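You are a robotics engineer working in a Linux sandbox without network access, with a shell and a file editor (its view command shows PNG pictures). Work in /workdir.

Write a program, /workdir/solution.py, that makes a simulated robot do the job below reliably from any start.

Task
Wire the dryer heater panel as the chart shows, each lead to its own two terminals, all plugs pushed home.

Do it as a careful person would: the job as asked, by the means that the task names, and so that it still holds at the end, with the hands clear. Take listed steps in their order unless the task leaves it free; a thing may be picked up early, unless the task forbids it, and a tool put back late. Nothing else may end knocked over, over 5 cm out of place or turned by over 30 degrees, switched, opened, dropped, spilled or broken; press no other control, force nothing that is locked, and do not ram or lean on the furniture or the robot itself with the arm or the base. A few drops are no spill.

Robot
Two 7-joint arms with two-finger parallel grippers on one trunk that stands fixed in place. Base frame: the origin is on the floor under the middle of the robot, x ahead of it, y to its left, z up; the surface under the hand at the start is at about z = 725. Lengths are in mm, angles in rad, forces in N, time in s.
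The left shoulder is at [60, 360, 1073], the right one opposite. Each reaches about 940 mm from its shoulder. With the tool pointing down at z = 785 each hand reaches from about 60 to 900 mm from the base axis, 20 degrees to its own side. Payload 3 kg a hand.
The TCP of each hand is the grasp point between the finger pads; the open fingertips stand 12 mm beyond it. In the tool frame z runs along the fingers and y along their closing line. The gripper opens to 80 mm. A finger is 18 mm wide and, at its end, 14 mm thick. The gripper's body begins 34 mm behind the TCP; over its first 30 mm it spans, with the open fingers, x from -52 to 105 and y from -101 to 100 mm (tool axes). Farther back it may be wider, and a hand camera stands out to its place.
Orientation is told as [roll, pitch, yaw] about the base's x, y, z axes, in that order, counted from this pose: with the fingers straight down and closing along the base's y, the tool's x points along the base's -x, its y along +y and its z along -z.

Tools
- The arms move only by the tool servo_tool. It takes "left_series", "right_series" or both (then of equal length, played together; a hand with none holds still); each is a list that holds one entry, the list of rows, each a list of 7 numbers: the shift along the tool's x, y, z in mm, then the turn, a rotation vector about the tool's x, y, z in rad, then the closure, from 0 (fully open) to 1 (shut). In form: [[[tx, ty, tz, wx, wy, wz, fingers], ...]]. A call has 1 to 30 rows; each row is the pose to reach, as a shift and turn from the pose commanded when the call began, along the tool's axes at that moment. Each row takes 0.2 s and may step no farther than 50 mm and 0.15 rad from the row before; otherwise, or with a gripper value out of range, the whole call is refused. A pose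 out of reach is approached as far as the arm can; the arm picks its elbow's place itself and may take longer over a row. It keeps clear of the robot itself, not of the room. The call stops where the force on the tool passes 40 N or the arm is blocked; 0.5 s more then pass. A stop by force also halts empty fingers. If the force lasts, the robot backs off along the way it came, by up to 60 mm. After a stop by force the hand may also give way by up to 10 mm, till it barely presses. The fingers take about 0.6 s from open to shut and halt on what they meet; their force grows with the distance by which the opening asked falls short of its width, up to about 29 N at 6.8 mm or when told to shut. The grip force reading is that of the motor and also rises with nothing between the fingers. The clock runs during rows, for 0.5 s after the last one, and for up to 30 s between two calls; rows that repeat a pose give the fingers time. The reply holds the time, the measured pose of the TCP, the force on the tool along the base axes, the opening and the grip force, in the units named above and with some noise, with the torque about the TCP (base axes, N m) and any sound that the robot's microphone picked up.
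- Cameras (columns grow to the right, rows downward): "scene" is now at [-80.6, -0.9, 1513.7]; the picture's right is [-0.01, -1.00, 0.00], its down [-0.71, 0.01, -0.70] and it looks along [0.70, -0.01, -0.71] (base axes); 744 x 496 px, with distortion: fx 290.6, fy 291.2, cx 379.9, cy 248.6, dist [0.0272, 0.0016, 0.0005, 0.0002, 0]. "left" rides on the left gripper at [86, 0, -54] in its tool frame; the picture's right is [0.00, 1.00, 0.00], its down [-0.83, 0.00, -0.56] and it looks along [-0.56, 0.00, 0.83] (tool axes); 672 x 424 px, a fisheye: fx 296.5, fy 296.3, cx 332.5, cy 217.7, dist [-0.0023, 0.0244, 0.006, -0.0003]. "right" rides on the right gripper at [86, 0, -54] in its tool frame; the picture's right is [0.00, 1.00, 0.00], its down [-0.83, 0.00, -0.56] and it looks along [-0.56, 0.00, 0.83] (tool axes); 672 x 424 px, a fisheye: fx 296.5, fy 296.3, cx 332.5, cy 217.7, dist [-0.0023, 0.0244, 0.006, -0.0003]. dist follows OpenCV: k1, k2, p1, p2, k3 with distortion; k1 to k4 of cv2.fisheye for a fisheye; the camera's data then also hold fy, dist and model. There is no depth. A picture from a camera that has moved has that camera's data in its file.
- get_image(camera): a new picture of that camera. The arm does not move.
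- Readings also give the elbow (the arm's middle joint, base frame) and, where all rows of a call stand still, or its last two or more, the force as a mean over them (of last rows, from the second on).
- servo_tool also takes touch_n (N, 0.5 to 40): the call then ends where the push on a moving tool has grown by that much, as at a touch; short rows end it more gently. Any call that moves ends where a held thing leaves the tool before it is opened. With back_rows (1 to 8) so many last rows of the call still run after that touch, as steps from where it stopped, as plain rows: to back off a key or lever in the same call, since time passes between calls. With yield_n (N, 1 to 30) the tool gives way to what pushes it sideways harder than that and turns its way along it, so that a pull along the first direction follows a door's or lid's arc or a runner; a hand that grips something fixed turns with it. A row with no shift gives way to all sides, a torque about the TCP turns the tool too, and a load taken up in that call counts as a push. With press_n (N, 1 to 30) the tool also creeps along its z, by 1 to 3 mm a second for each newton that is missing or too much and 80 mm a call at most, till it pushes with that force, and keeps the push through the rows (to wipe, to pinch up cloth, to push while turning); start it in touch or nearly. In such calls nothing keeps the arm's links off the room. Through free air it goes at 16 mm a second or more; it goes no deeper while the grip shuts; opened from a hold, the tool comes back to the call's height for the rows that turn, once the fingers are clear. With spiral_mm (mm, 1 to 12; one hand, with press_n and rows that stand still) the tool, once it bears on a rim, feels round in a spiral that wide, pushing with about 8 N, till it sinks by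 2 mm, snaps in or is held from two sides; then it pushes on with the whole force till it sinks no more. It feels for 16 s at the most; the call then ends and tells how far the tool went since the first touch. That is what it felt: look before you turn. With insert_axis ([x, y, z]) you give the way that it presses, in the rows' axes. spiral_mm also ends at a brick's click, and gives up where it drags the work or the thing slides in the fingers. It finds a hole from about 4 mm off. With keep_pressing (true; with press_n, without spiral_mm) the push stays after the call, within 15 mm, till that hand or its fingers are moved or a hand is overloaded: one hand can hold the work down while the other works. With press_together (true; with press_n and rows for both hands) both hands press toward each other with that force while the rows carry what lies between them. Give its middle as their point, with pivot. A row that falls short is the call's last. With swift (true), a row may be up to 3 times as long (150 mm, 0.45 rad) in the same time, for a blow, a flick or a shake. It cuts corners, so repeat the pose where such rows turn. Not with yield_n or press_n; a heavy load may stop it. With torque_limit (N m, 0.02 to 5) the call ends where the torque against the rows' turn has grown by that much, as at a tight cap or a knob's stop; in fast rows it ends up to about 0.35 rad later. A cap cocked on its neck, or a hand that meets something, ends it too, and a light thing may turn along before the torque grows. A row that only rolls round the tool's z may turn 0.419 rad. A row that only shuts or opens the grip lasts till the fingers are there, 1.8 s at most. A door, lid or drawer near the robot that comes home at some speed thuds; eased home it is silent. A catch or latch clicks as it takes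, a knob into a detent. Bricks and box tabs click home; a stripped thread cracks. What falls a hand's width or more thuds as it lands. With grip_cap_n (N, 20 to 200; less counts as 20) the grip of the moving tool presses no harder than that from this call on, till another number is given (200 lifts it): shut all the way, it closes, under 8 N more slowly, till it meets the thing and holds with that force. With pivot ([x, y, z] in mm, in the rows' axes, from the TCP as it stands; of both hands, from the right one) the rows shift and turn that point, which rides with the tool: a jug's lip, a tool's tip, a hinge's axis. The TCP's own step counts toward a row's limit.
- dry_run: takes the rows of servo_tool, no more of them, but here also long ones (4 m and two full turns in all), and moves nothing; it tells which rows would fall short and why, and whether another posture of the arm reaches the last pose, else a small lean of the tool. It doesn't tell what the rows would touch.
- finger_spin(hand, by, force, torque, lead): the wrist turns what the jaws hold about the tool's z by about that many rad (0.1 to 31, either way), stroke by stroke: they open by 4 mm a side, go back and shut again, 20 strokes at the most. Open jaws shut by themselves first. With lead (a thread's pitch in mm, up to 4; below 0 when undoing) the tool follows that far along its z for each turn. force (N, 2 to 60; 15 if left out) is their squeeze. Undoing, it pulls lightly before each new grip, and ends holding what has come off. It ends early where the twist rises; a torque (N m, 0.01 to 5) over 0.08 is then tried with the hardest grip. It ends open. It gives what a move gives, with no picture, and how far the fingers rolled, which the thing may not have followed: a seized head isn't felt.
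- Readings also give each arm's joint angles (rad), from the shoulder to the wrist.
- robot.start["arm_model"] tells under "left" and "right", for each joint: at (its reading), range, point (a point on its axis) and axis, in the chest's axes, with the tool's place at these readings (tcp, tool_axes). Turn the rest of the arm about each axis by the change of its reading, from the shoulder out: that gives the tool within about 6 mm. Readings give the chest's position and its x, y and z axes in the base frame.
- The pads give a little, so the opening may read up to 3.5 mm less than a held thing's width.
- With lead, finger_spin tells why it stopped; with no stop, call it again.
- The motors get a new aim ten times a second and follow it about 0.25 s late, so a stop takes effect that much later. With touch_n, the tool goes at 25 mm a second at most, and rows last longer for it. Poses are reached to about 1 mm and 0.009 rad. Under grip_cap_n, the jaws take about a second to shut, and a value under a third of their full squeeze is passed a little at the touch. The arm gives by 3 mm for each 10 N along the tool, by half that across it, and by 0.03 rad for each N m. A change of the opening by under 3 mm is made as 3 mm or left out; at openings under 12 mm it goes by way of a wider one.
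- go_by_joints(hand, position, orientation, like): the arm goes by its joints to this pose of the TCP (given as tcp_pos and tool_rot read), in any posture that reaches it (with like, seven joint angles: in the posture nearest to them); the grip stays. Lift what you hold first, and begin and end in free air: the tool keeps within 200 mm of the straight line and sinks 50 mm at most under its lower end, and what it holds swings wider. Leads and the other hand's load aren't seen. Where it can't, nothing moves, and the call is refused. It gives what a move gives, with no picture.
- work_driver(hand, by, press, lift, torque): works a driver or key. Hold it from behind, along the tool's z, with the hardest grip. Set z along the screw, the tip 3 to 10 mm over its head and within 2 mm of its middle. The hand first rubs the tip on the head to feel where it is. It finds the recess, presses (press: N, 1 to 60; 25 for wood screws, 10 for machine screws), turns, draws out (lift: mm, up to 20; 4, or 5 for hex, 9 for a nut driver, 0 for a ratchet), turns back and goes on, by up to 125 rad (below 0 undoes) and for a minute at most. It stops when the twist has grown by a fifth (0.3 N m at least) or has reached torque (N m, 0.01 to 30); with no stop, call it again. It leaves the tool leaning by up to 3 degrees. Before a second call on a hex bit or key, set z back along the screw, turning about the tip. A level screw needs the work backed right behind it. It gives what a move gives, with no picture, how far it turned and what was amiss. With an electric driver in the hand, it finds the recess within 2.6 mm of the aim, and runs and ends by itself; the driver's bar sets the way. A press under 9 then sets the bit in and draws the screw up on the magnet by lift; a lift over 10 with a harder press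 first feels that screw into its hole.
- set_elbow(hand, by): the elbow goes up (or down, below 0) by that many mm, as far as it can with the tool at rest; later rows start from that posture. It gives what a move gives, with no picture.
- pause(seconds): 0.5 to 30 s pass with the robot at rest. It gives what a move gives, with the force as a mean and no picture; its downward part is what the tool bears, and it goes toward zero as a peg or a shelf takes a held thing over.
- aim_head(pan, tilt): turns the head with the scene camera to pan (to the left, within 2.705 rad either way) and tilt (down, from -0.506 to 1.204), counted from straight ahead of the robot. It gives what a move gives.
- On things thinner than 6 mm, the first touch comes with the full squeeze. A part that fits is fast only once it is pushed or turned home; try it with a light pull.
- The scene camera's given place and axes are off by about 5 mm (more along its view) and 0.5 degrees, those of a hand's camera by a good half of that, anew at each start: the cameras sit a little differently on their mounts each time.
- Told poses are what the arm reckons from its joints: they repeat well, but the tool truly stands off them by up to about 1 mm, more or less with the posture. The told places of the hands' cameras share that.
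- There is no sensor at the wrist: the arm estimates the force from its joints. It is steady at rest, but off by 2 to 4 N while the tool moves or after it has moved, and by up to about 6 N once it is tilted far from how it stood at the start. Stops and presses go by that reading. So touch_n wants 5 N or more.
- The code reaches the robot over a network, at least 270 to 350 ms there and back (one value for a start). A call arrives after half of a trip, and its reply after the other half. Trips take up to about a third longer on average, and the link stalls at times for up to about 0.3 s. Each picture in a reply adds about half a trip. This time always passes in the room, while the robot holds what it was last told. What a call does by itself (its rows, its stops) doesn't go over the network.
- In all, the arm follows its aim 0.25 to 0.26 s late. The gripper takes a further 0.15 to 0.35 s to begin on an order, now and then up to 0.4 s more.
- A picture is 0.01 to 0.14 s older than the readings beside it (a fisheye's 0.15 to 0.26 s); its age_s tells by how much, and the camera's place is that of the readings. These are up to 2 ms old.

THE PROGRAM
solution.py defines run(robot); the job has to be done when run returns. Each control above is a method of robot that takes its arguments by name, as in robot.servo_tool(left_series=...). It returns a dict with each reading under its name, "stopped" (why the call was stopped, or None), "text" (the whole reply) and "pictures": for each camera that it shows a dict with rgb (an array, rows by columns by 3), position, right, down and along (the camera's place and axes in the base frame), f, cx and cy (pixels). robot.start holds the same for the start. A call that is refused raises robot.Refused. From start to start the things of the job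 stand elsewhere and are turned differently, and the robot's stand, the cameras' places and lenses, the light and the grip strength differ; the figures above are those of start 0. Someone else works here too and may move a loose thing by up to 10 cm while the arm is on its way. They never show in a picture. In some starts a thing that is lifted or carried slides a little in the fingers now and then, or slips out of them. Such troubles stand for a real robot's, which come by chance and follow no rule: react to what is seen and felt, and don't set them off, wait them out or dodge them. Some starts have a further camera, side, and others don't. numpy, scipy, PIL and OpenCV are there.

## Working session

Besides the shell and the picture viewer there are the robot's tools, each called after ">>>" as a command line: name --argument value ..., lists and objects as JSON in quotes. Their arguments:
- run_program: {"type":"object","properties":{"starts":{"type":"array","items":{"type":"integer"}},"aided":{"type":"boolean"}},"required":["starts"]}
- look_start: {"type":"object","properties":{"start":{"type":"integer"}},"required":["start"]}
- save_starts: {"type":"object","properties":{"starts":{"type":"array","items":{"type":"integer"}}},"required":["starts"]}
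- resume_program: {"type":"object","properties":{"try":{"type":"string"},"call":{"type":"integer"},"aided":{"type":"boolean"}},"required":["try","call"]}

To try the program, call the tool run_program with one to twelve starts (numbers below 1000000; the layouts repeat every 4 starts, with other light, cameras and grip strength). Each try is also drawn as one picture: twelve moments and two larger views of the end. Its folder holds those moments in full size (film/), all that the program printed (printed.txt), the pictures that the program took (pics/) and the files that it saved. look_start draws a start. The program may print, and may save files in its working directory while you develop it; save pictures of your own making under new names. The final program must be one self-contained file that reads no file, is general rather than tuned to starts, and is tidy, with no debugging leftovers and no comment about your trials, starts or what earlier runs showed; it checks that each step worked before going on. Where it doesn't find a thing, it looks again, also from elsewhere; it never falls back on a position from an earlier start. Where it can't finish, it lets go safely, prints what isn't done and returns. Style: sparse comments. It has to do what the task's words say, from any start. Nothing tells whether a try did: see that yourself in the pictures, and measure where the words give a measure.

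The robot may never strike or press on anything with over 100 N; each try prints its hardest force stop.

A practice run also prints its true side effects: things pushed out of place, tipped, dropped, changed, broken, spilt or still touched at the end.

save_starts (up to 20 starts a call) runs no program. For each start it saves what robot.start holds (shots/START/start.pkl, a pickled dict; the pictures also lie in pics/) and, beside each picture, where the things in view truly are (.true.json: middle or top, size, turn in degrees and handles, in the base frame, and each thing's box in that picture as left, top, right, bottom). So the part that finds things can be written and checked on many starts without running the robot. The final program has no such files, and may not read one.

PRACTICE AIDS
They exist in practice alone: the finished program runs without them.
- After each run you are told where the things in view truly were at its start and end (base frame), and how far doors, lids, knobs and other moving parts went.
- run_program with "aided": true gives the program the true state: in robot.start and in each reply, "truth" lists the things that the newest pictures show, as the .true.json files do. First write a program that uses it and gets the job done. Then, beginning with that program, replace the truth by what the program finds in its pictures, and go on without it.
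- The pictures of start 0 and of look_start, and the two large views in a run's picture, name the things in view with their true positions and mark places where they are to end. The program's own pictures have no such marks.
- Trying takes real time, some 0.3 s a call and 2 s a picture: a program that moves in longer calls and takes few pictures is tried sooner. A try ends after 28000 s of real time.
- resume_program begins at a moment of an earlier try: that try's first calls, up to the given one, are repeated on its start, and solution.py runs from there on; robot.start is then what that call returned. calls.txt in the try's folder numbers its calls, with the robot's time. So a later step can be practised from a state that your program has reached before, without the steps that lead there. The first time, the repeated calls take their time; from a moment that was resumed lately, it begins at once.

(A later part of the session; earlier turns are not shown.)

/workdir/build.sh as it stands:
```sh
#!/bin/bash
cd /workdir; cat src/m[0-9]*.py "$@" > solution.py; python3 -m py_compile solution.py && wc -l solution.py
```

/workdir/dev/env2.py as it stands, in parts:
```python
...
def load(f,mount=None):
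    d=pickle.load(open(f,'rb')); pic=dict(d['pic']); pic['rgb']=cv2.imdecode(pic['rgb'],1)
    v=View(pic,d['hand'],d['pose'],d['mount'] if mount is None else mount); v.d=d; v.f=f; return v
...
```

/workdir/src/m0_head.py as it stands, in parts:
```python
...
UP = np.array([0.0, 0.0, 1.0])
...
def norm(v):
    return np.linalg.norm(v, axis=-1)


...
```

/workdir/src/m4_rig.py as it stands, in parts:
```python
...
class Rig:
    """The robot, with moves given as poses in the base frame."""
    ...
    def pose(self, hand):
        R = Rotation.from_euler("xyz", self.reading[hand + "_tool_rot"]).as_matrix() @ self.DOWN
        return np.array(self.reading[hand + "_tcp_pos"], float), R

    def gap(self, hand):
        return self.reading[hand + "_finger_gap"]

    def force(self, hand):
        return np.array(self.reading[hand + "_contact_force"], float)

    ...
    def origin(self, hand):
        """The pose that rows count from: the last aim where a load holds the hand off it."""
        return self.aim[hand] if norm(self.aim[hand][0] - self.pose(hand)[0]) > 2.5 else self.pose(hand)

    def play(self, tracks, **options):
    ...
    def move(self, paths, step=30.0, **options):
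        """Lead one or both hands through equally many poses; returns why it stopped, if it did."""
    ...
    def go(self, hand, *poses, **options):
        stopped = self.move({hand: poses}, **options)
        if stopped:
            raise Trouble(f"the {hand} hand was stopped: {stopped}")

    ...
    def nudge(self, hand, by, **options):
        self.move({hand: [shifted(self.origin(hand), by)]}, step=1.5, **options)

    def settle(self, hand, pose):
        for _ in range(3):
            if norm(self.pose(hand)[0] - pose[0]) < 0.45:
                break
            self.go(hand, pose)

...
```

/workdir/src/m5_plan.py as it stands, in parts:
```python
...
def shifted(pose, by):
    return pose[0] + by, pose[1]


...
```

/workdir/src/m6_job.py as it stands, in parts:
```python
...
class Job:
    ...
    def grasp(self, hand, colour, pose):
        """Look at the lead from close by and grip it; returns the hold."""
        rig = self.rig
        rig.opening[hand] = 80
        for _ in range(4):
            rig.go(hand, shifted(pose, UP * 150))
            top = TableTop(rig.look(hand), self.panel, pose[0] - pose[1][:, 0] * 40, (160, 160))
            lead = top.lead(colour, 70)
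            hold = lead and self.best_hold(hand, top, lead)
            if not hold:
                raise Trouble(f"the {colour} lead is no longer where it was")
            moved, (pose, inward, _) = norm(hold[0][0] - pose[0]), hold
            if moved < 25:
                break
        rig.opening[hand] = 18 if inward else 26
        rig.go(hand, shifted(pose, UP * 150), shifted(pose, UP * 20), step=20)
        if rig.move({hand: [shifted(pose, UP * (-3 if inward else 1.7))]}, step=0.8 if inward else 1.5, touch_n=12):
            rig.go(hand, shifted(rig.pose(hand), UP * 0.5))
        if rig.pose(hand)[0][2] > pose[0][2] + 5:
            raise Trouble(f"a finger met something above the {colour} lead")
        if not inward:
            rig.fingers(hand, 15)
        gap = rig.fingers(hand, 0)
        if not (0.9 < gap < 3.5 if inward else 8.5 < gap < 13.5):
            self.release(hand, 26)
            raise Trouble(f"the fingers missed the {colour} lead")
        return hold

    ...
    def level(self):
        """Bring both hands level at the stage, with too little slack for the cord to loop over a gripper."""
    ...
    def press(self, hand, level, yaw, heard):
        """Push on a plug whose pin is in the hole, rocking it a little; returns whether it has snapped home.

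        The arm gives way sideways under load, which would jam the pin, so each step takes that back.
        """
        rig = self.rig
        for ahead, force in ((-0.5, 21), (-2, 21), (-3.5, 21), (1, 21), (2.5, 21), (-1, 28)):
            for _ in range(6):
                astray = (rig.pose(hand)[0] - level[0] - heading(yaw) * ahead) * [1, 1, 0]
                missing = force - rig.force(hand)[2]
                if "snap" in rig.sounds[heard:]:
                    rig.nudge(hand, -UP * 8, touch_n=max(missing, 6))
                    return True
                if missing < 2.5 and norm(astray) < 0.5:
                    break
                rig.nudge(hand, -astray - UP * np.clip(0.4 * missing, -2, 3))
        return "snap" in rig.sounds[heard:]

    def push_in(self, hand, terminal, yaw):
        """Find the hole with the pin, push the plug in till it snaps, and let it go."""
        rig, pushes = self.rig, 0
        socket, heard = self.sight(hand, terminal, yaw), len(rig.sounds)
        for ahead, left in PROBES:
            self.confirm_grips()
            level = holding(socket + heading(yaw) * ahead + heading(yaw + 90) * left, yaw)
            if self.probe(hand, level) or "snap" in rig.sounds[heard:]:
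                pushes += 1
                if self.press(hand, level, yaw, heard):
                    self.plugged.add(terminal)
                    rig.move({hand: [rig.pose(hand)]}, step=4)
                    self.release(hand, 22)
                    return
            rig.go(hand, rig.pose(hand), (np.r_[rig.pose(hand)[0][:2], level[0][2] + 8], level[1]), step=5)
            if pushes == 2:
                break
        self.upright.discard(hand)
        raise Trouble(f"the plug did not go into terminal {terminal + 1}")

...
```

```bash
cd /workdir; grep -h "hover" runs/037*/log.txt | awk '$4<20{n++; s+=$4; q+=$4*$4; l+=$6; ll+=$6*$6; d+=$8} END{print n,s/n,sqrt(q/n-s*s/n/n),l/n,sqrt(ll/n),d/n}'; grep -l "passed its limit" runs/03[37]*/log.txt; grep -A2 "passed its limit" runs/037*/log.txt | cut -c1-250; cat > dev/x8.py <<'EOF'
def run(robot):
    rig=Rig(robot); h='right'; rig.opening[h]=18
    print(rig.pose(h)[0],rig.force(h),rig.gap(h))
    for o in (12,6,0):
        rig.opening[h]=o; print(rig.play({h:[rig.origin(h)]}), rig.pose(h)[0],rig.force(h),rig.gap(h))
EOF
./build.sh src/dbg.py dev/x8.py; sed -n 36,43p runs/037_start28/calls.txt
```

```text
98 0.542857 1.54385 0.0683673 0.513392 2.82245
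runs/033_start20/log.txt
runs/033_start25/log.txt
runs/033_start26/log.txt
runs/033_start28/log.txt
runs/037_start28/log.txt
runs/037_start33/log.txt
runs/037_start28/log.txt:   [41 servo_tool t=83.7] ['stopped in row 1 (right hand): the force on the tool passed its limit at 40 N (the readings are from after the stop); the commanded pose is now the me']
runs/037_start28/log.txt-   dragged [ 702.7 -220.6  738. ] 42.0 [ 623.7 -230.1  738. ]
runs/037_start28/log.txt-   lifted 51 right [ 623.4 -234.3  740.2] 10.8 (58, 234.0)
--
runs/037_start33/log.txt:   [39 servo_tool t=79.2] ['stopped in row 1 (right hand): the force on the tool passed its limit at 40 N (the readings are from after the stop); the commanded pose is now the me']
runs/037_start33/log.txt-   dragged [ 678.5 -219.7  738. ] 42.0 [ 598.2 -234.8  738. ]
runs/037_start33/log.txt-   lifted 49 right [ 596.8 -237.5  739.5] 10.9 (58, 234.0)
1435 solution.py
36 71.2 s go_by_joints
37 72.5 s servo_tool
38 72.8 s get_image
39 75.7 s servo_tool
40 82.3 s servo_tool
41 83.7 s servo_tool
42 85.1 s servo_tool
43 88.6 s servo_tool
```

>>> resume_program --try "runs/037_start28" --call 40 --aided true

```text
start 28: the program ran to its end; ended at 87 s after 3 calls; force stops 1, the hardest at 40 N; side effects: heater purple lead is still touched; picture: runs/038_start28/film.png
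truly, at the start (base frame, mm): red lead middle [766.0, -244.0, 728.0]; red plug middle [640.0, -283.0, 730.0], turned -173.0 degrees; red plug middle [882.0, -177.0, 730.0], turned -150.0 degrees; orange lead middle [742.0, 393.0, 728.0]; orange plug middle [609.0, 413.0, 730.0], turned 178.0 degrees; orange plug middle [875.0, 374.0, 730.0], turned 164.0 degrees; yellow lead middle [787.0, 302.0, 728.0]; yellow plug middle [652.0, 296.0, 730.0], turned -171.0 degrees; yellow plug middle [921.0, 309.0, 730.0], turned 176.0 degrees; blue lead middle [694.0, 272.0, 728.0]; blue plug middle [559.0, 267.0, 730.0], turned -170.0 degrees; blue plug middle [828.0, 278.0, 730.0], turned 177.0 degrees; purple lead middle [790.0, -241.0, 729.0]; purple plug middle [658.0, -212.0, 730.0], turned 160.0 degrees; purple plug middle [923.0, -261.0, 730.0], turned -174.0 degrees; white lead middle [792.0, -363.0, 728.0]
truly, at the end (base frame, mm): red lead middle [766.0, -244.0, 728.0]; red plug middle [640.0, -283.0, 730.0], turned -172.0 degrees; red plug middle [882.0, -177.0, 730.0], turned -154.0 degrees; orange lead middle [742.0, 393.0, 728.0]; orange plug middle [609.0, 413.0, 730.0], turned 178.0 degrees; orange plug middle [875.0, 374.0, 730.0], turned 164.0 degrees; yellow lead middle [787.0, 302.0, 728.0]; yellow plug middle [652.0, 296.0, 730.0], turned -171.0 degrees; yellow plug middle [921.0, 309.0, 730.0], turned 176.0 degrees; blue lead middle [694.0, 272.0, 728.0]; blue plug middle [559.0, 267.0, 730.0], turned -170.0 degrees; blue plug middle [828.0, 278.0, 730.0], turned 177.0 degrees; purple lead middle [790.0, -241.0, 729.0]; purple plug middle [658.0, -212.0, 730.0], turned -179.0 degrees; purple plug middle [923.0, -261.0, 730.0], turned -173.0 degrees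; white lead middle [792.0, -363.0, 728.0]
[ 702.3 -220.7  737.5] [-1.9 -3.1  5.3] 18.3
   [1 servo_tool t=83.7] ['stopped in row 1 (right hand): the force on the tool passed its limit at 40 N (the readings are from after the stop); the commanded pose is now the me']
stopped in row 1 (right hand): the force on the tool passed its limit at 40 N (the readings are from after the stop); the commanded pose is now the measured one [ 702.2 -220.6  737.5] [-1.4 -1.5  1. ] 12.1
None [ 702.  -220.6  737.5] [-0.3 -0.4 -0.1] 6.5
None [ 702.1 -220.7  737.5] [ 0.1 -0.2 -1. ] 1.2
```

```bash
cd /workdir; python3 - <<'EOF'
def sub(f,a,b):
    s=open(f).read(); assert s.count(a)==1,(f,a,s.count(a)); open(f,'w').write(s.replace(a,b))
f='src/m6_job.py'
sub(f,'''        if rig.move({hand: [shifted(pose, UP * (-3 if inward else 1.7))]}, step=0.8 if inward else 1.5, touch_n=12):
            rig.go(hand, shifted(rig.pose(hand), UP * 0.5))
''','''        touched = rig.move({hand: [shifted(pose, UP * (-3 if inward else 1.7))]}, step=0.8 if inward else 1.5, touch_n=12)
        if touched or inward:
            rig.ease_off(hand, 0.4)
''')
sub(f,'''                    rig.move({hand: [rig.pose(hand)]}, step=4)
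''','''                    rig.ease_off(hand)
''')
sub(f,'''            rig.go(hand, rig.pose(hand), (np.r_[rig.pose(hand)[0][:2], level[0][2] + 8], level[1]), step=5)
''','''            rig.go(hand, rig.pose(hand), (np.r_[rig.pose(hand)[0][:2], level[0][2] + 8], level[1]), step=5)
''')
sub(f,'((-0.5, 21), (-2, 21), (-3.5, 21), (1, 21), (2.5, 21), (-1, 28))','((0, 21), (1.5, 21), (-1.5, 21), (-3, 21), (3, 21), (0, 28))')
sub('src/m4_rig.py','''    def settle(self''','''    def ease_off(self, hand, rise=0.0):
        """Stop pressing on what the hand has met."""
        self.nudge(hand, self.pose(hand)[0] - self.aim[hand][0] + UP * rise)

    def settle(self''')
EOF
cat dev/x3.py | head -30; sed -n '/def check_grips/,/def release/p' src/m6_job.py >/dev/null
```

```text
def run(robot):
    job=Job(robot); rig=job.rig
    np.set_printoptions(precision=2)
    for h in HANDS: print(h, rig.reading[h+'_joint angles'], rig.pose(h)[0], rig.force(h), rig.reading[h+'_wrist_torque'], rig.reading[h+'_elbow'], rig.arms[h].solve(*rig.pose(h)))
    print(robot.start['text'][-600:])
    for h in HANDS: rig.look(h)
```

```bash
cd /workdir; cat > /tmp/t.py <<'EOF'
import glob,pickle,numpy as np,re
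for run in sorted(glob.glob('runs/03[137]*')+glob.glob('runs/027*')):
    first={}; done=set(); msgs=[]
    for f in sorted(glob.glob(run+'/v*.pkl')):
        if not any(k in f for k in ('survey','find_lead','grasp','chart','inspect')): continue
        d=pickle.load(open(f,'rb'))
        for t in d['truth'] or []:
            if 'plug' in t['name']: continue
            c=np.array(t['centre'])
            if 'lead' in t['name'] and c[2]>740: continue
            if t['name'] in first and np.linalg.norm(c-first[t['name']])>12: msgs.append((f.split('/')[-1][:-4],t['name'],(c-first[t['name']]).tolist()))
            first[t['name']]=c
    tk={}
    for l in open(run+'/log.txt'):
        m=re.match(r'\s+(taken|hover) (\w+) ahead (\S+) left (\S+) down (\S+)',l)
        if l.startswith('===='): tk={}; col=l.split()[1]
        if m and col!='white':
            v=np.array([float(x) for x in m.groups()[2:]])
            if m[1]=='taken': tk[m[2]]=v
            elif m[2] in tk and np.linalg.norm(v-tk[m[2]])>3.3: msgs.append((col,m[2],(v-tk[m[2]]).round(1).tolist()))
    print(run[5:],msgs[:4])
print(sorted(first))
EOF
python3 /tmp/t.py
```

```text
027_start20 [('v0425_left_inspect', 'blue lead', [-398.0, -82.0, -717.0]), ('purple', 'right', [4.2, 2.6, -0.2]), ('blue', 'right', [5.5, 1.3, 0.8]), ('blue', 'right', [4.6, 1.4, 0.7])]
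027_start21 [('v0149_left_inspect', 'red lead', [-5.0, -13.0, -1.0])]
027_start22 [('v0291_left_find_lead', 'red lead', [6.0, 19.0, -1.0]), ('v0291_left_find_lead', 'white lead', [-411.0, 509.0, -708.0])]
027_start23 [('v0423_left_inspect', 'blue lead', [-87.0, -513.0, 6.0]), ('v0844_left_find_lead', 'blue lead', [-36.0, 56.0, 0.0])]
031_start20 [('v0051_right_grasp', 'purple lead', [3.0, -13.0, 0.0]), ('v0186_left_find_lead', 'purple lead', [-290.0, 564.0, -104.0]), ('purple', 'right', [3.7, 2.8, 0.3]), ('red', 'right', [3.1, 1.3, -1.5])]
031_start21 [('v0044_right_grasp', 'purple lead', [-12.0, -6.0, 0.0]), ('v0131_left_inspect', 'red lead', [-1.0, -13.0, -1.0])]
031_start22 [('v0341_left_inspect', 'red lead', [6.0, 20.0, -1.0])]
031_start23 []
033_start20 [('v0051_right_grasp', 'purple lead', [-36.0, -11.0, 0.0]), ('purple', 'right', [4.6, 2.2, 0.4]), ('blue', 'right', [5.1, 1.7, -0.3]), ('blue', 'right', [5.5, -0.9, -1.4])]
033_start24 [('v0044_right_grasp', 'purple lead', [-38.0, -9.0, 0.0])]
033_start25 [('v0047_right_grasp', 'purple lead', [-13.0, -6.0, 0.0]), ('v0132_left_inspect', 'red lead', [-1.0, -13.0, -1.0])]
033_start26 [('v0367_left_inspect', 'blue lead', [77.0, -680.0, 5.0])]
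033_start27 []
033_start28 [('v0047_right_grasp', 'purple lead', [-36.0, -11.0, 0.0]), ('orange', 'left', [3.3, 0.5, 0.1])]
033_start29 [('v0044_right_grasp', 'purple lead', [-38.0, -7.0, 0.0])]
033_start30 [('v0489_left_inspect', 'red lead', [6.0, 19.0, -1.0])]
037_start26 [('v0370_left_inspect', 'red lead', [6.0, 19.0, -1.0])]
037_start28 [('v0047_right_grasp', 'purple lead', [-36.0, -11.0, 0.0])]
037_start31 []
037_start32 [('v0044_right_grasp', 'purple lead', [-39.0, -10.0, 0.0])]
037_start33 [('v0045_right_grasp', 'purple lead', [-38.0, -6.0, 0.0])]
037_start34 [('v0367_left_inspect', 'red lead', [6.0, 19.0, -1.0])]
037_start35 []
037_start36 []
037_start37 [('v0046_right_grasp', 'purple lead', [-13.0, -6.0, 0.0]), ('v0148_left_inspect', 'red lead', [-2.0, -13.0, -1.0])]
037_start38 [('v0358_left_inspect', 'red lead', [6.0, 19.0, -1.0])]
['blue lead', 'orange lead', 'purple lead', 'red lead', 'white lead', 'yellow lead']
```

```bash
cd /workdir; ./build.sh src/dbg.py dev/x4.py
```

```text
1507 solution.py
```

>>> run_program --starts '[31,101,102,103,104,105,106,107,108,109]'

```text
start 31: the program ran to its end; ended at 1488 s after 724 calls; force stops 0; side effects: none; picture: runs/039_start31/film.png
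truly, at the start (base frame, mm): red lead middle [679.0, -275.0, 728.0]; red plug middle [545.0, -266.0, 730.0], turned -177.0 degrees; red plug middle [814.0, -281.0, 730.0], turned 172.0 degrees; orange lead middle [766.0, 412.0, 728.0]; orange plug middle [635.0, 443.0, 730.0], turned 173.0 degrees; orange plug middle [898.0, 383.0, 730.0], turned 160.0 degrees; yellow lead middle [751.0, 272.0, 728.0]; yellow plug middle [620.0, 303.0, 730.0], turned 173.0 degrees; yellow plug middle [882.0, 241.0, 730.0], turned 159.0 degrees; blue lead middle [695.0, 376.0, 728.0]; blue plug middle [572.0, 431.0, 730.0], turned 164.0 degrees; blue plug middle [819.0, 323.0, 730.0], turned 151.0 degrees; purple lead middle [735.0, -226.0, 728.0]; purple plug middle [601.0, -219.0, 730.0], turned -176.0 degrees; purple plug middle [870.0, -232.0, 730.0], turned 170.0 degrees; white lead middle [707.0, -358.0, 728.0]
truly, at the end (base frame, mm): red lead middle [702.0, 86.0, 793.0]; red plug middle [690.0, 160.0, 772.0], turned 43.0 degrees; red plug middle [689.0, 49.0, 773.0], turned 150.0 degrees; orange lead middle [753.0, -29.0, 824.0]; orange plug middle [689.0, 10.0, 773.0], turned 33.0 degrees; orange plug middle [790.0, -101.0, 772.0], turned -66.0 degrees; yellow lead middle [751.0, -106.0, 819.0]; yellow plug middle [691.0, -139.0, 773.0], turned 4.0 degrees; yellow plug middle [790.0, -139.0, 772.0], turned -89.0 degrees; blue lead middle [740.0, -33.0, 823.0]; blue plug middle [690.0, -101.0, 772.0], turned -35.0 degrees; blue plug middle [790.0, 10.0, 772.0], turned -94.0 degrees; purple lead middle [791.0, 96.0, 841.0]; purple plug middle [790.0, 49.0, 772.0], turned 71.0 degrees; purple plug middle [790.0, 160.0, 772.0], turned 64.0 degrees; white lead middle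 [745.0, 178.0, 832.0]
All leads are plugged in as the chart shows.

start 101: the program ran to its end; ended at 1490 s after 731 calls; force stops 0; side effects: none; picture: runs/039_start101/film.png
truly, at the start (base frame, mm): red lead middle [771.0, -229.0, 729.0]; red plug middle [646.0, -280.0, 730.0], turned -166.0 degrees; red plug middle [895.0, -177.0, 730.0], turned -156.0 degrees; orange lead middle [770.0, 429.0, 728.0]; orange plug middle [636.0, 444.0, 730.0], turned -180.0 degrees; orange plug middle [904.0, 416.0, 730.0], turned 167.0 degrees; yellow lead middle [689.0, 289.0, 728.0]; yellow plug middle [554.0, 296.0, 730.0], turned -177.0 degrees; yellow plug middle [823.0, 283.0, 730.0], turned 170.0 degrees; blue lead middle [754.0, 327.0, 728.0]; blue plug middle [619.0, 333.0, 730.0], turned -175.0 degrees; blue plug middle [889.0, 323.0, 730.0], turned 172.0 degrees; purple lead middle [765.0, -235.0, 728.0]; purple plug middle [632.0, -218.0, 730.0], turned -171.0 degrees; purple plug middle [898.0, -251.0, 730.0], turned 172.0 degrees; white lead middle [678.0, -359.0, 728.0]
truly, at the end (base frame, mm): red lead middle [704.0, 86.0, 791.0]; red plug middle [690.0, 161.0, 772.0], turned 39.0 degrees; red plug middle [691.0, 49.0, 773.0], turned 150.0 degrees; orange lead middle [750.0, -28.0, 823.0]; orange plug middle [690.0, 11.0, 772.0], turned 23.0 degrees; orange plug middle [790.0, -101.0, 772.0], turned -72.0 degrees; yellow lead middle [742.0, -110.0, 822.0]; yellow plug middle [690.0, -139.0, 772.0], turned 1.0 degrees; yellow plug middle [790.0, -139.0, 772.0], turned -83.0 degrees; blue lead middle [742.0, -35.0, 822.0]; blue plug middle [690.0, -101.0, 774.0], turned -49.0 degrees; blue plug middle [790.0, 11.0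, 772.0], turned -98.0 degrees; purple lead middle [795.0, 97.0, 841.0]; purple plug middle [790.0, 49.0, 772.0], turned 76.0 degrees; purple plug middle [790.0, 160.0, 773.0], turned 82.0 degrees; white lead middle [745.0, 173.0, 828.0]
All leads are plugged in as the chart shows.

start 102: the program ran to its end; ended at 1454 s after 717 calls; force stops 0; side effects: none; picture: runs/039_start102/film.png
truly, at the start (base frame, mm): red lead middle [756.0, -323.0, 729.0]; red plug middle [631.0, -273.0, 730.0], turned 160.0 degrees; red plug middle [883.0, -367.0, 730.0], turned 164.0 degrees; orange lead middle [797.0, 425.0, 728.0]; orange plug middle [662.0, 429.0, 730.0], turned -175.0 degrees; orange plug middle [932.0, 421.0, 730.0], turned 171.0 degrees; yellow lead middle [703.0, 267.0, 728.0]; yellow plug middle [570.0, 246.0, 730.0], turned -165.0 degrees; yellow plug middle [836.0, 288.0, 730.0], turned -178.0 degrees; blue lead middle [772.0, 308.0, 728.0]; blue plug middle [638.0, 325.0, 730.0], turned -180.0 degrees; blue plug middle [906.0, 292.0, 730.0], turned 167.0 degrees; purple lead middle [679.0, -211.0, 728.0]; purple plug middle [548.0, -180.0, 730.0], turned 173.0 degrees; purple plug middle [811.0, -241.0, 730.0], turned 160.0 degrees; white lead middle [773.0, -304.0, 728.0]
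truly, at the end (base frame, mm): red lead middle [703.0, 86.0, 791.0]; red plug middle [690.0, 160.0, 773.0], turned 32.0 degrees; red plug middle [691.0, 48.0, 773.0], turned 153.0 degrees; orange lead middle [749.0, -30.0, 828.0]; orange plug middle [689.0, 10.0, 773.0], turned 20.0 degrees; orange plug middle [790.0, -101.0, 772.0], turned -71.0 degrees; yellow lead middle [743.0, -110.0, 826.0]; yellow plug middle [690.0, -139.0, 772.0], turned 22.0 degrees; yellow plug middle [790.0, -139.0, 772.0], turned -87.0 degrees; blue lead middle [740.0, -44.0, 829.0]; blue plug middle [689.0, -101.0, 773.0], turned -45.0 degrees; blue plug middle [790.0, 11.0, 773.0], turned -98.0 degrees; purple lead middle [793.0, 97.0, 841.0]; purple plug middle [790.0, 49.0, 772.0], turned 73.0 degrees; purple plug middle [790.0, 161.0, 772.0], turned 68.0 degrees; white lead middle [746.0, 175.0, 827.0]
All leads are plugged in as the chart shows.

start 103: the program ran to its end; ended at 1574 s after 786 calls; force stops 0; side effects: none; picture: runs/039_start103/film.png
truly, at the start (base frame, mm): red lead middle [679.0, -275.0, 728.0]; red plug middle [545.0, -266.0, 730.0], turned -177.0 degrees; red plug middle [814.0, -281.0, 730.0], turned 172.0 degrees; orange lead middle [766.0, 412.0, 728.0]; orange plug middle [635.0, 443.0, 730.0], turned 173.0 degrees; orange plug middle [898.0, 383.0, 730.0], turned 160.0 degrees; yellow lead middle [751.0, 272.0, 728.0]; yellow plug middle [620.0, 303.0, 730.0], turned 173.0 degrees; yellow plug middle [882.0, 241.0, 730.0], turned 159.0 degrees; blue lead middle [695.0, 376.0, 728.0]; blue plug middle [572.0, 431.0, 730.0], turned 164.0 degrees; blue plug middle [819.0, 323.0, 730.0], turned 151.0 degrees;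 purple lead middle [735.0, -226.0, 728.0]; purple plug middle [601.0, -219.0, 730.0], turned -176.0 degrees; purple plug middle [870.0, -232.0, 730.0], turned 170.0 degrees; white lead middle [707.0, -358.0, 728.0]
truly, at the end (base frame, mm): red lead middle [702.0, 86.0, 792.0]; red plug middle [690.0, 160.0, 773.0], turned 33.0 degrees; red plug middle [690.0, 49.0, 774.0], turned 152.0 degrees; orange lead middle [755.0, -28.0, 824.0]; orange plug middle [690.0, 11.0, 772.0], turned 25.0 degrees; orange plug middle [790.0, -101.0, 772.0], turned -80.0 degrees; yellow lead middle [743.0, -108.0, 823.0]; yellow plug middle [690.0, -139.0, 772.0], turned 27.0 degrees; yellow plug middle [790.0, -139.0, 772.0], turned -88.0 degrees; blue lead middle [741.0, -33.0, 822.0]; blue plug middle [690.0, -101.0, 772.0], turned -35.0 degrees; blue plug middle [790.0, 11.0, 772.0], turned -92.0 degrees; purple lead middle [789.0, 100.0, 841.0]; purple plug middle [790.0, 49.0, 772.0], turned 78.0 degrees; purple plug middle [790.0, 161.0, 772.0], turned 60.0 degrees; white lead middle [742.0, 177.0, 833.0]
SLOW in 274 T10 right 80.0 shift [ 0.5 -0.   0.6] end -8.1 9 1.9/1.9 1.7/1.7 1.6/-0.4 P10+
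All leads are plugged in as the chart shows.

start 104: the program ran to its end; ended at 1453 s after 727 calls; force stops 0; side effects: none; picture: runs/039_start104/film.png
truly, at the start (base frame, mm): red lead middle [766.0, -244.0, 728.0]; red plug middle [640.0, -283.0, 730.0], turned -173.0 degrees; red plug middle [882.0, -177.0, 730.0], turned -150.0 degrees; orange lead middle [742.0, 393.0, 728.0]; orange plug middle [609.0, 413.0, 730.0], turned 178.0 degrees; orange plug middle [875.0, 374.0, 730.0], turned 164.0 degrees; yellow lead middle [787.0, 302.0, 728.0]; yellow plug middle [652.0, 296.0, 730.0], turned -171.0 degrees; yellow plug middle [921.0, 309.0, 730.0], turned 176.0 degrees; blue lead middle [694.0, 272.0, 728.0]; blue plug middle [559.0, 267.0, 730.0], turned -170.0 degrees; blue plug middle [828.0, 278.0, 730.0], turned 177.0 degrees; purple lead middle [790.0, -241.0, 729.0]; purple plug middle [658.0, -212.0, 730.0], turned 160.0 degrees; purple plug middle [923.0, -261.0, 730.0], turned -174.0 degrees; white lead middle [792.0, -363.0, 728.0]
truly, at the end (base frame, mm): red lead middle [705.0, 86.0, 792.0]; red plug middle [690.0, 161.0, 774.0], turned 57.0 degrees; red plug middle [690.0, 49.0, 772.0], turned 148.0 degrees; orange lead middle [752.0, -30.0, 826.0]; orange plug middle [690.0, 11.0, 772.0], turned 59.0 degrees; orange plug middle [790.0, -102.0, 773.0], turned -62.0 degrees; yellow lead middle [747.0, -108.0, 821.0]; yellow plug middle [690.0, -139.0, 772.0], turned 27.0 degrees; yellow plug middle [790.0, -140.0, 772.0], turned -91.0 degrees; blue lead middle [742.0, -43.0, 829.0]; blue plug middle [690.0, -101.0, 773.0], turned -51.0 degrees; blue plug middle [790.0, 11.0, 772.0], turned -106.0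 degrees; purple lead middle [785.0, 100.0, 841.0]; purple plug middle [790.0, 49.0, 772.0], turned 98.0 degrees; purple plug middle [790.0, 162.0, 773.0], turned 61.0 degrees; white lead middle [746.0, 178.0, 832.0]
All leads are plugged in as the chart shows.

start 105: the program ran to its end; ended at 1497 s after 740 calls; force stops 0; side effects: none; picture: runs/039_start105/film.png
truly, at the start (base frame, mm): red lead middle [771.0, -229.0, 729.0]; red plug middle [646.0, -280.0, 730.0], turned -166.0 degrees; red plug middle [895.0, -177.0, 730.0], turned -156.0 degrees; orange lead middle [770.0, 429.0, 728.0]; orange plug middle [636.0, 444.0, 730.0], turned -180.0 degrees; orange plug middle [904.0, 416.0, 730.0], turned 167.0 degrees; yellow lead middle [689.0, 289.0, 728.0]; yellow plug middle [554.0, 296.0, 730.0], turned -177.0 degrees; yellow plug middle [823.0, 283.0, 730.0], turned 170.0 degrees; blue lead middle [754.0, 327.0, 728.0]; blue plug middle [619.0, 333.0, 730.0], turned -175.0 degrees; blue plug middle [889.0, 323.0, 730.0], turned 172.0 degrees; purple lead middle [765.0, -235.0, 728.0]; purple plug middle [632.0, -218.0, 730.0], turned -171.0 degrees; purple plug middle [898.0, -251.0, 730.0], turned 172.0 degrees; white lead middle [678.0, -359.0, 728.0]
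truly, at the end (base frame, mm): red lead middle [702.0, 87.0, 790.0]; red plug middle [690.0, 160.0, 772.0], turned 40.0 degrees; red plug middle [690.0, 49.0, 772.0], turned 153.0 degrees; orange lead middle [750.0, -29.0, 825.0]; orange plug middle [690.0, 11.0, 772.0], turned 18.0 degrees; orange plug middle [790.0, -101.0, 772.0], turned -71.0 degrees; yellow lead middle [743.0, -110.0, 822.0]; yellow plug middle [690.0, -139.0, 772.0], turned 14.0 degrees; yellow plug middle [790.0, -139.0, 772.0], turned -93.0 degrees; blue lead middle [741.0, -43.0, 826.0]; blue plug middle [690.0, -101.0, 772.0], turned -44.0 degrees; blue plug middle [790.0, 11.0, 772.0], turned -98.0 degrees; purple lead middle [789.0, 98.0, 841.0]; purple plug middle [790.0, 49.0, 772.0], turned 76.0 degrees; purple plug middle [790.0, 161.0, 772.0], turned 63.0 degrees; white lead middle [746.0, 173.0, 829.0]
All leads are plugged in as the chart shows.

start 106: the program ran to its end; ended at 1421 s after 709 calls; force stops 1, the hardest at 40 N; side effects: none; picture: runs/039_start106/film.png
truly, at the start (base frame, mm): red lead middle [756.0, -323.0, 729.0]; red plug middle [631.0, -273.0, 730.0], turned 160.0 degrees; red plug middle [883.0, -367.0, 730.0], turned 164.0 degrees; orange lead middle [797.0, 425.0, 728.0]; orange plug middle [662.0, 429.0, 730.0], turned -175.0 degrees; orange plug middle [932.0, 421.0, 730.0], turned 171.0 degrees; yellow lead middle [703.0, 267.0, 728.0]; yellow plug middle [570.0, 246.0, 730.0], turned -165.0 degrees; yellow plug middle [836.0, 288.0, 730.0], turned -178.0 degrees; blue lead middle [772.0, 308.0, 728.0]; blue plug middle [638.0, 325.0, 730.0], turned -180.0 degrees; blue plug middle [906.0, 292.0, 730.0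], turned 167.0 degrees; purple lead middle [679.0, -211.0, 728.0]; purple plug middle [548.0, -180.0, 730.0], turned 173.0 degrees; purple plug middle [811.0, -241.0, 730.0], turned 160.0 degrees; white lead middle [773.0, -304.0, 728.0]
truly, at the end (base frame, mm): red lead middle [701.0, 86.0, 793.0]; red plug middle [690.0, 161.0, 772.0], turned 24.0 degrees; red plug middle [690.0, 49.0, 774.0], turned 153.0 degrees; orange lead middle [749.0, -30.0, 826.0]; orange plug middle [689.0, 11.0, 773.0], turned 34.0 degrees; orange plug middle [790.0, -102.0, 772.0], turned -69.0 degrees; yellow lead middle [746.0, -106.0, 820.0]; yellow plug middle [690.0, -139.0, 772.0], turned 35.0 degrees; yellow plug middle [790.0, -140.0, 772.0], turned -82.0 degrees; blue lead middle [742.0, -39.0, 826.0]; blue plug middle [690.0, -101.0, 772.0], turned -47.0 degrees; blue plug middle [790.0, 11.0, 772.0], turned -99.0 degrees; purple lead middle [789.0, 99.0, 841.0]; purple plug middle [790.0, 49.0, 772.0], turned 76.0 degrees; purple plug middle [790.0, 162.0, 773.0], turned 61.0 degrees; white lead middle [748.0, 177.0, 832.0]
All leads are plugged in as the chart shows.

start 107: the program ran to its end; ended at 1460 s after 729 calls; force stops 0; side effects: none; picture: runs/039_start107/film.png
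truly, at the start (base frame, mm): red lead middle [679.0, -275.0, 728.0]; red plug middle [545.0, -266.0, 730.0], turned -177.0 degrees; red plug middle [814.0, -281.0, 730.0], turned 172.0 degrees; orange lead middle [766.0, 412.0, 728.0]; orange plug middle [635.0, 443.0, 730.0], turned 173.0 degrees; orange plug middle [898.0, 383.0, 730.0], turned 160.0 degrees; yellow lead middle [751.0, 272.0, 728.0]; yellow plug middle [620.0, 303.0, 730.0], turned 173.0 degrees; yellow plug middle [882.0, 241.0, 730.0], turned 159.0 degrees; blue lead middle [695.0, 376.0, 728.0]; blue plug middle [572.0, 431.0, 730.0], turned 164.0 degrees; blue plug middle [819.0, 323.0, 730.0], turned 151.0 degrees; purple lead middle [735.0, -226.0, 728.0]; purple plug middle [601.0, -219.0, 730.0], turned -176.0 degrees; purple plug middle [870.0, -232.0, 730.0], turned 170.0 degrees; white lead middle [707.0, -358.0, 728.0]
truly, at the end (base frame, mm): red lead middle [703.0, 88.0, 791.0]; red plug middle [691.0, 161.0, 772.0], turned 39.0 degrees; red plug middle [690.0, 49.0, 772.0], turned 152.0 degrees; orange lead middle [754.0, -29.0, 824.0]; orange plug middle [690.0, 11.0, 772.0], turned 29.0 degrees; orange plug middle [790.0, -101.0, 772.0], turned -68.0 degrees; yellow lead middle [749.0, -107.0, 821.0]; yellow plug middle [690.0, -139.0, 772.0], turned 29.0 degrees; yellow plug middle [790.0, -139.0, 772.0], turned -104.0 degrees; blue lead middle [741.0, -35.0, 823.0]; blue plug middle [690.0, -101.0, 772.0], turned -45.0 degrees; blue plug middle [790.0, 11.0, 772.0], turned -100.0 degrees; purple lead middle [790.0, 97.0, 841.0]; purple plug middle [790.0, 48.0, 773.0], turned 77.0 degrees; purple plug middle [790.0, 160.0, 773.0], turned 62.0 degrees; white lead middle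 [748.0, 178.0, 832.0]
All leads are plugged in as the chart shows.

start 108: the program ran to its end; ended at 1498 s after 726 calls; force stops 0; side effects: none; picture: runs/039_start108/film.png
truly, at the start (base frame, mm): red lead middle [766.0, -243.0, 728.0]; red plug middle [640.0, -283.0, 730.0], turned -173.0 degrees; red plug middle [883.0, -176.0, 730.0], turned -150.0 degrees; orange lead middle [742.0, 393.0, 728.0]; orange plug middle [609.0, 413.0, 730.0], turned 178.0 degrees; orange plug middle [875.0, 375.0, 730.0], turned 164.0 degrees; yellow lead middle [787.0, 302.0, 728.0]; yellow plug middle [652.0, 296.0, 730.0], turned -171.0 degrees; yellow plug middle [921.0, 310.0, 730.0], turned 176.0 degrees; blue lead middle [693.0, 272.0, 728.0]; blue plug middle [559.0, 267.0, 730.0], turned -170.0 degrees; blue plug middle [828.0, 278.0, 730.0], turned 177.0 degrees; purple lead middle [790.0, -241.0, 729.0]; purple plug middle [658.0, -212.0, 730.0], turned 160.0 degrees; purple plug middle [923.0, -261.0, 730.0], turned -174.0 degrees; white lead middle [792.0, -363.0, 728.0]
truly, at the end (base frame, mm): red lead middle [704.0, 88.0, 793.0]; red plug middle [690.0, 161.0, 772.0], turned 35.0 degrees; red plug middle [690.0, 49.0, 772.0], turned 167.0 degrees; orange lead middle [749.0, -29.0, 824.0]; orange plug middle [689.0, 11.0, 772.0], turned 14.0 degrees; orange plug middle [790.0, -101.0, 772.0], turned -70.0 degrees; yellow lead middle [743.0, -111.0, 826.0]; yellow plug middle [690.0, -139.0, 772.0], turned 24.0 degrees; yellow plug middle [790.0, -139.0, 772.0], turned -87.0 degrees; blue lead middle [741.0, -43.0, 824.0]; blue plug middle [690.0, -101.0, 773.0], turned -69.0 degrees; blue plug middle [790.0, 11.0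, 772.0], turned -97.0 degrees; purple lead middle [793.0, 97.0, 841.0]; purple plug middle [790.0, 49.0, 772.0], turned 85.0 degrees; purple plug middle [790.0, 161.0, 772.0], turned 71.0 degrees; white lead middle [745.0, 176.0, 829.0]
All leads are plugged in as the chart shows.

start 109: the program ran to its end; ended at 1415 s after 710 calls; force stops 0; side effects: none; picture: runs/039_start109/film.png
truly, at the start (base frame, mm): red lead middle [771.0, -229.0, 729.0]; red plug middle [646.0, -280.0, 730.0], turned -166.0 degrees; red plug middle [895.0, -177.0, 730.0], turned -156.0 degrees; orange lead middle [770.0, 429.0, 728.0]; orange plug middle [636.0, 444.0, 730.0], turned -180.0 degrees; orange plug middle [904.0, 416.0, 730.0], turned 167.0 degrees; yellow lead middle [689.0, 289.0, 728.0]; yellow plug middle [554.0, 296.0, 730.0], turned -177.0 degrees; yellow plug middle [823.0, 283.0, 730.0], turned 170.0 degrees; blue lead middle [754.0, 327.0, 728.0]; blue plug middle [619.0, 333.0, 730.0], turned -175.0 degrees; blue plug middle [889.0, 323.0, 730.0], turned 172.0 degrees; purple lead middle [765.0, -235.0, 728.0]; purple plug middle [632.0, -218.0, 730.0], turned -171.0 degrees; purple plug middle [898.0, -251.0, 730.0], turned 172.0 degrees; white lead middle [678.0, -359.0, 728.0]
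truly, at the end (base frame, mm): red lead middle [702.0, 86.0, 791.0]; red plug middle [690.0, 160.0, 773.0], turned 32.0 degrees; red plug middle [691.0, 49.0, 773.0], turned 150.0 degrees; orange lead middle [755.0, -30.0, 825.0]; orange plug middle [690.0, 11.0, 772.0], turned 24.0 degrees; orange plug middle [790.0, -101.0, 772.0], turned -72.0 degrees; yellow lead middle [742.0, -111.0, 824.0]; yellow plug middle [689.0, -140.0, 773.0], turned 2.0 degrees; yellow plug middle [790.0, -139.0, 772.0], turned -88.0 degrees; blue lead middle [742.0, -43.0, 826.0]; blue plug middle [690.0, -101.0, 772.0], turned -47.0 degrees; blue plug middle [790.0, 11.0, 772.0], turned -100.0 degrees; purple lead middle [794.0, 97.0, 841.0]; purple plug middle [790.0, 49.0, 772.0], turned 74.0 degrees; purple plug middle [790.0, 161.0, 772.0], turned 75.0 degrees; white lead middle [748.0, 175.0, 828.0]
All leads are plugged in as the chart shows.
```

```bash
cd /workdir; ls; ls runs | tail -15; wc -l src/*; cat build.sh; cat dev/lg.sh
```

```text
__pycache__
build.sh
dev
pics
runs
shots
solution.py
src
start0
037_start35
037_start36
037_start37
037_start38
038_start28
039_start101
039_start102
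039_start103
039_start104
039_start105
039_start106
039_start107
039_start108
039_start109
039_start31
   38 src/dbg.py
   66 src/m0_head.py
   98 src/m1_arm.py
   56 src/m2_cam.py
  140 src/m3a_panel.py
   94 src/m3b_leads.py
  104 src/m3c_plug.py
   57 src/m3d_chart.py
  134 src/m4_rig.py
  131 src/m5_plan.py
  517 src/m6_job.py
 1435 total
#!/bin/bash
cd /workdir; cat src/m[0-9]*.py "$@" > solution.py; python3 -m py_compile solution.py && wc -l solution.py
#!/bin/bash
sed 's/the commanded pose.*//; s/(the readings.*//; s/the force on the tool//; s/servo_tool //; s/stopped in //; s/  */ /g' /workdir/runs/$1/log.txt | grep -v "^ seated" | cut -c1-${2:-130}
```

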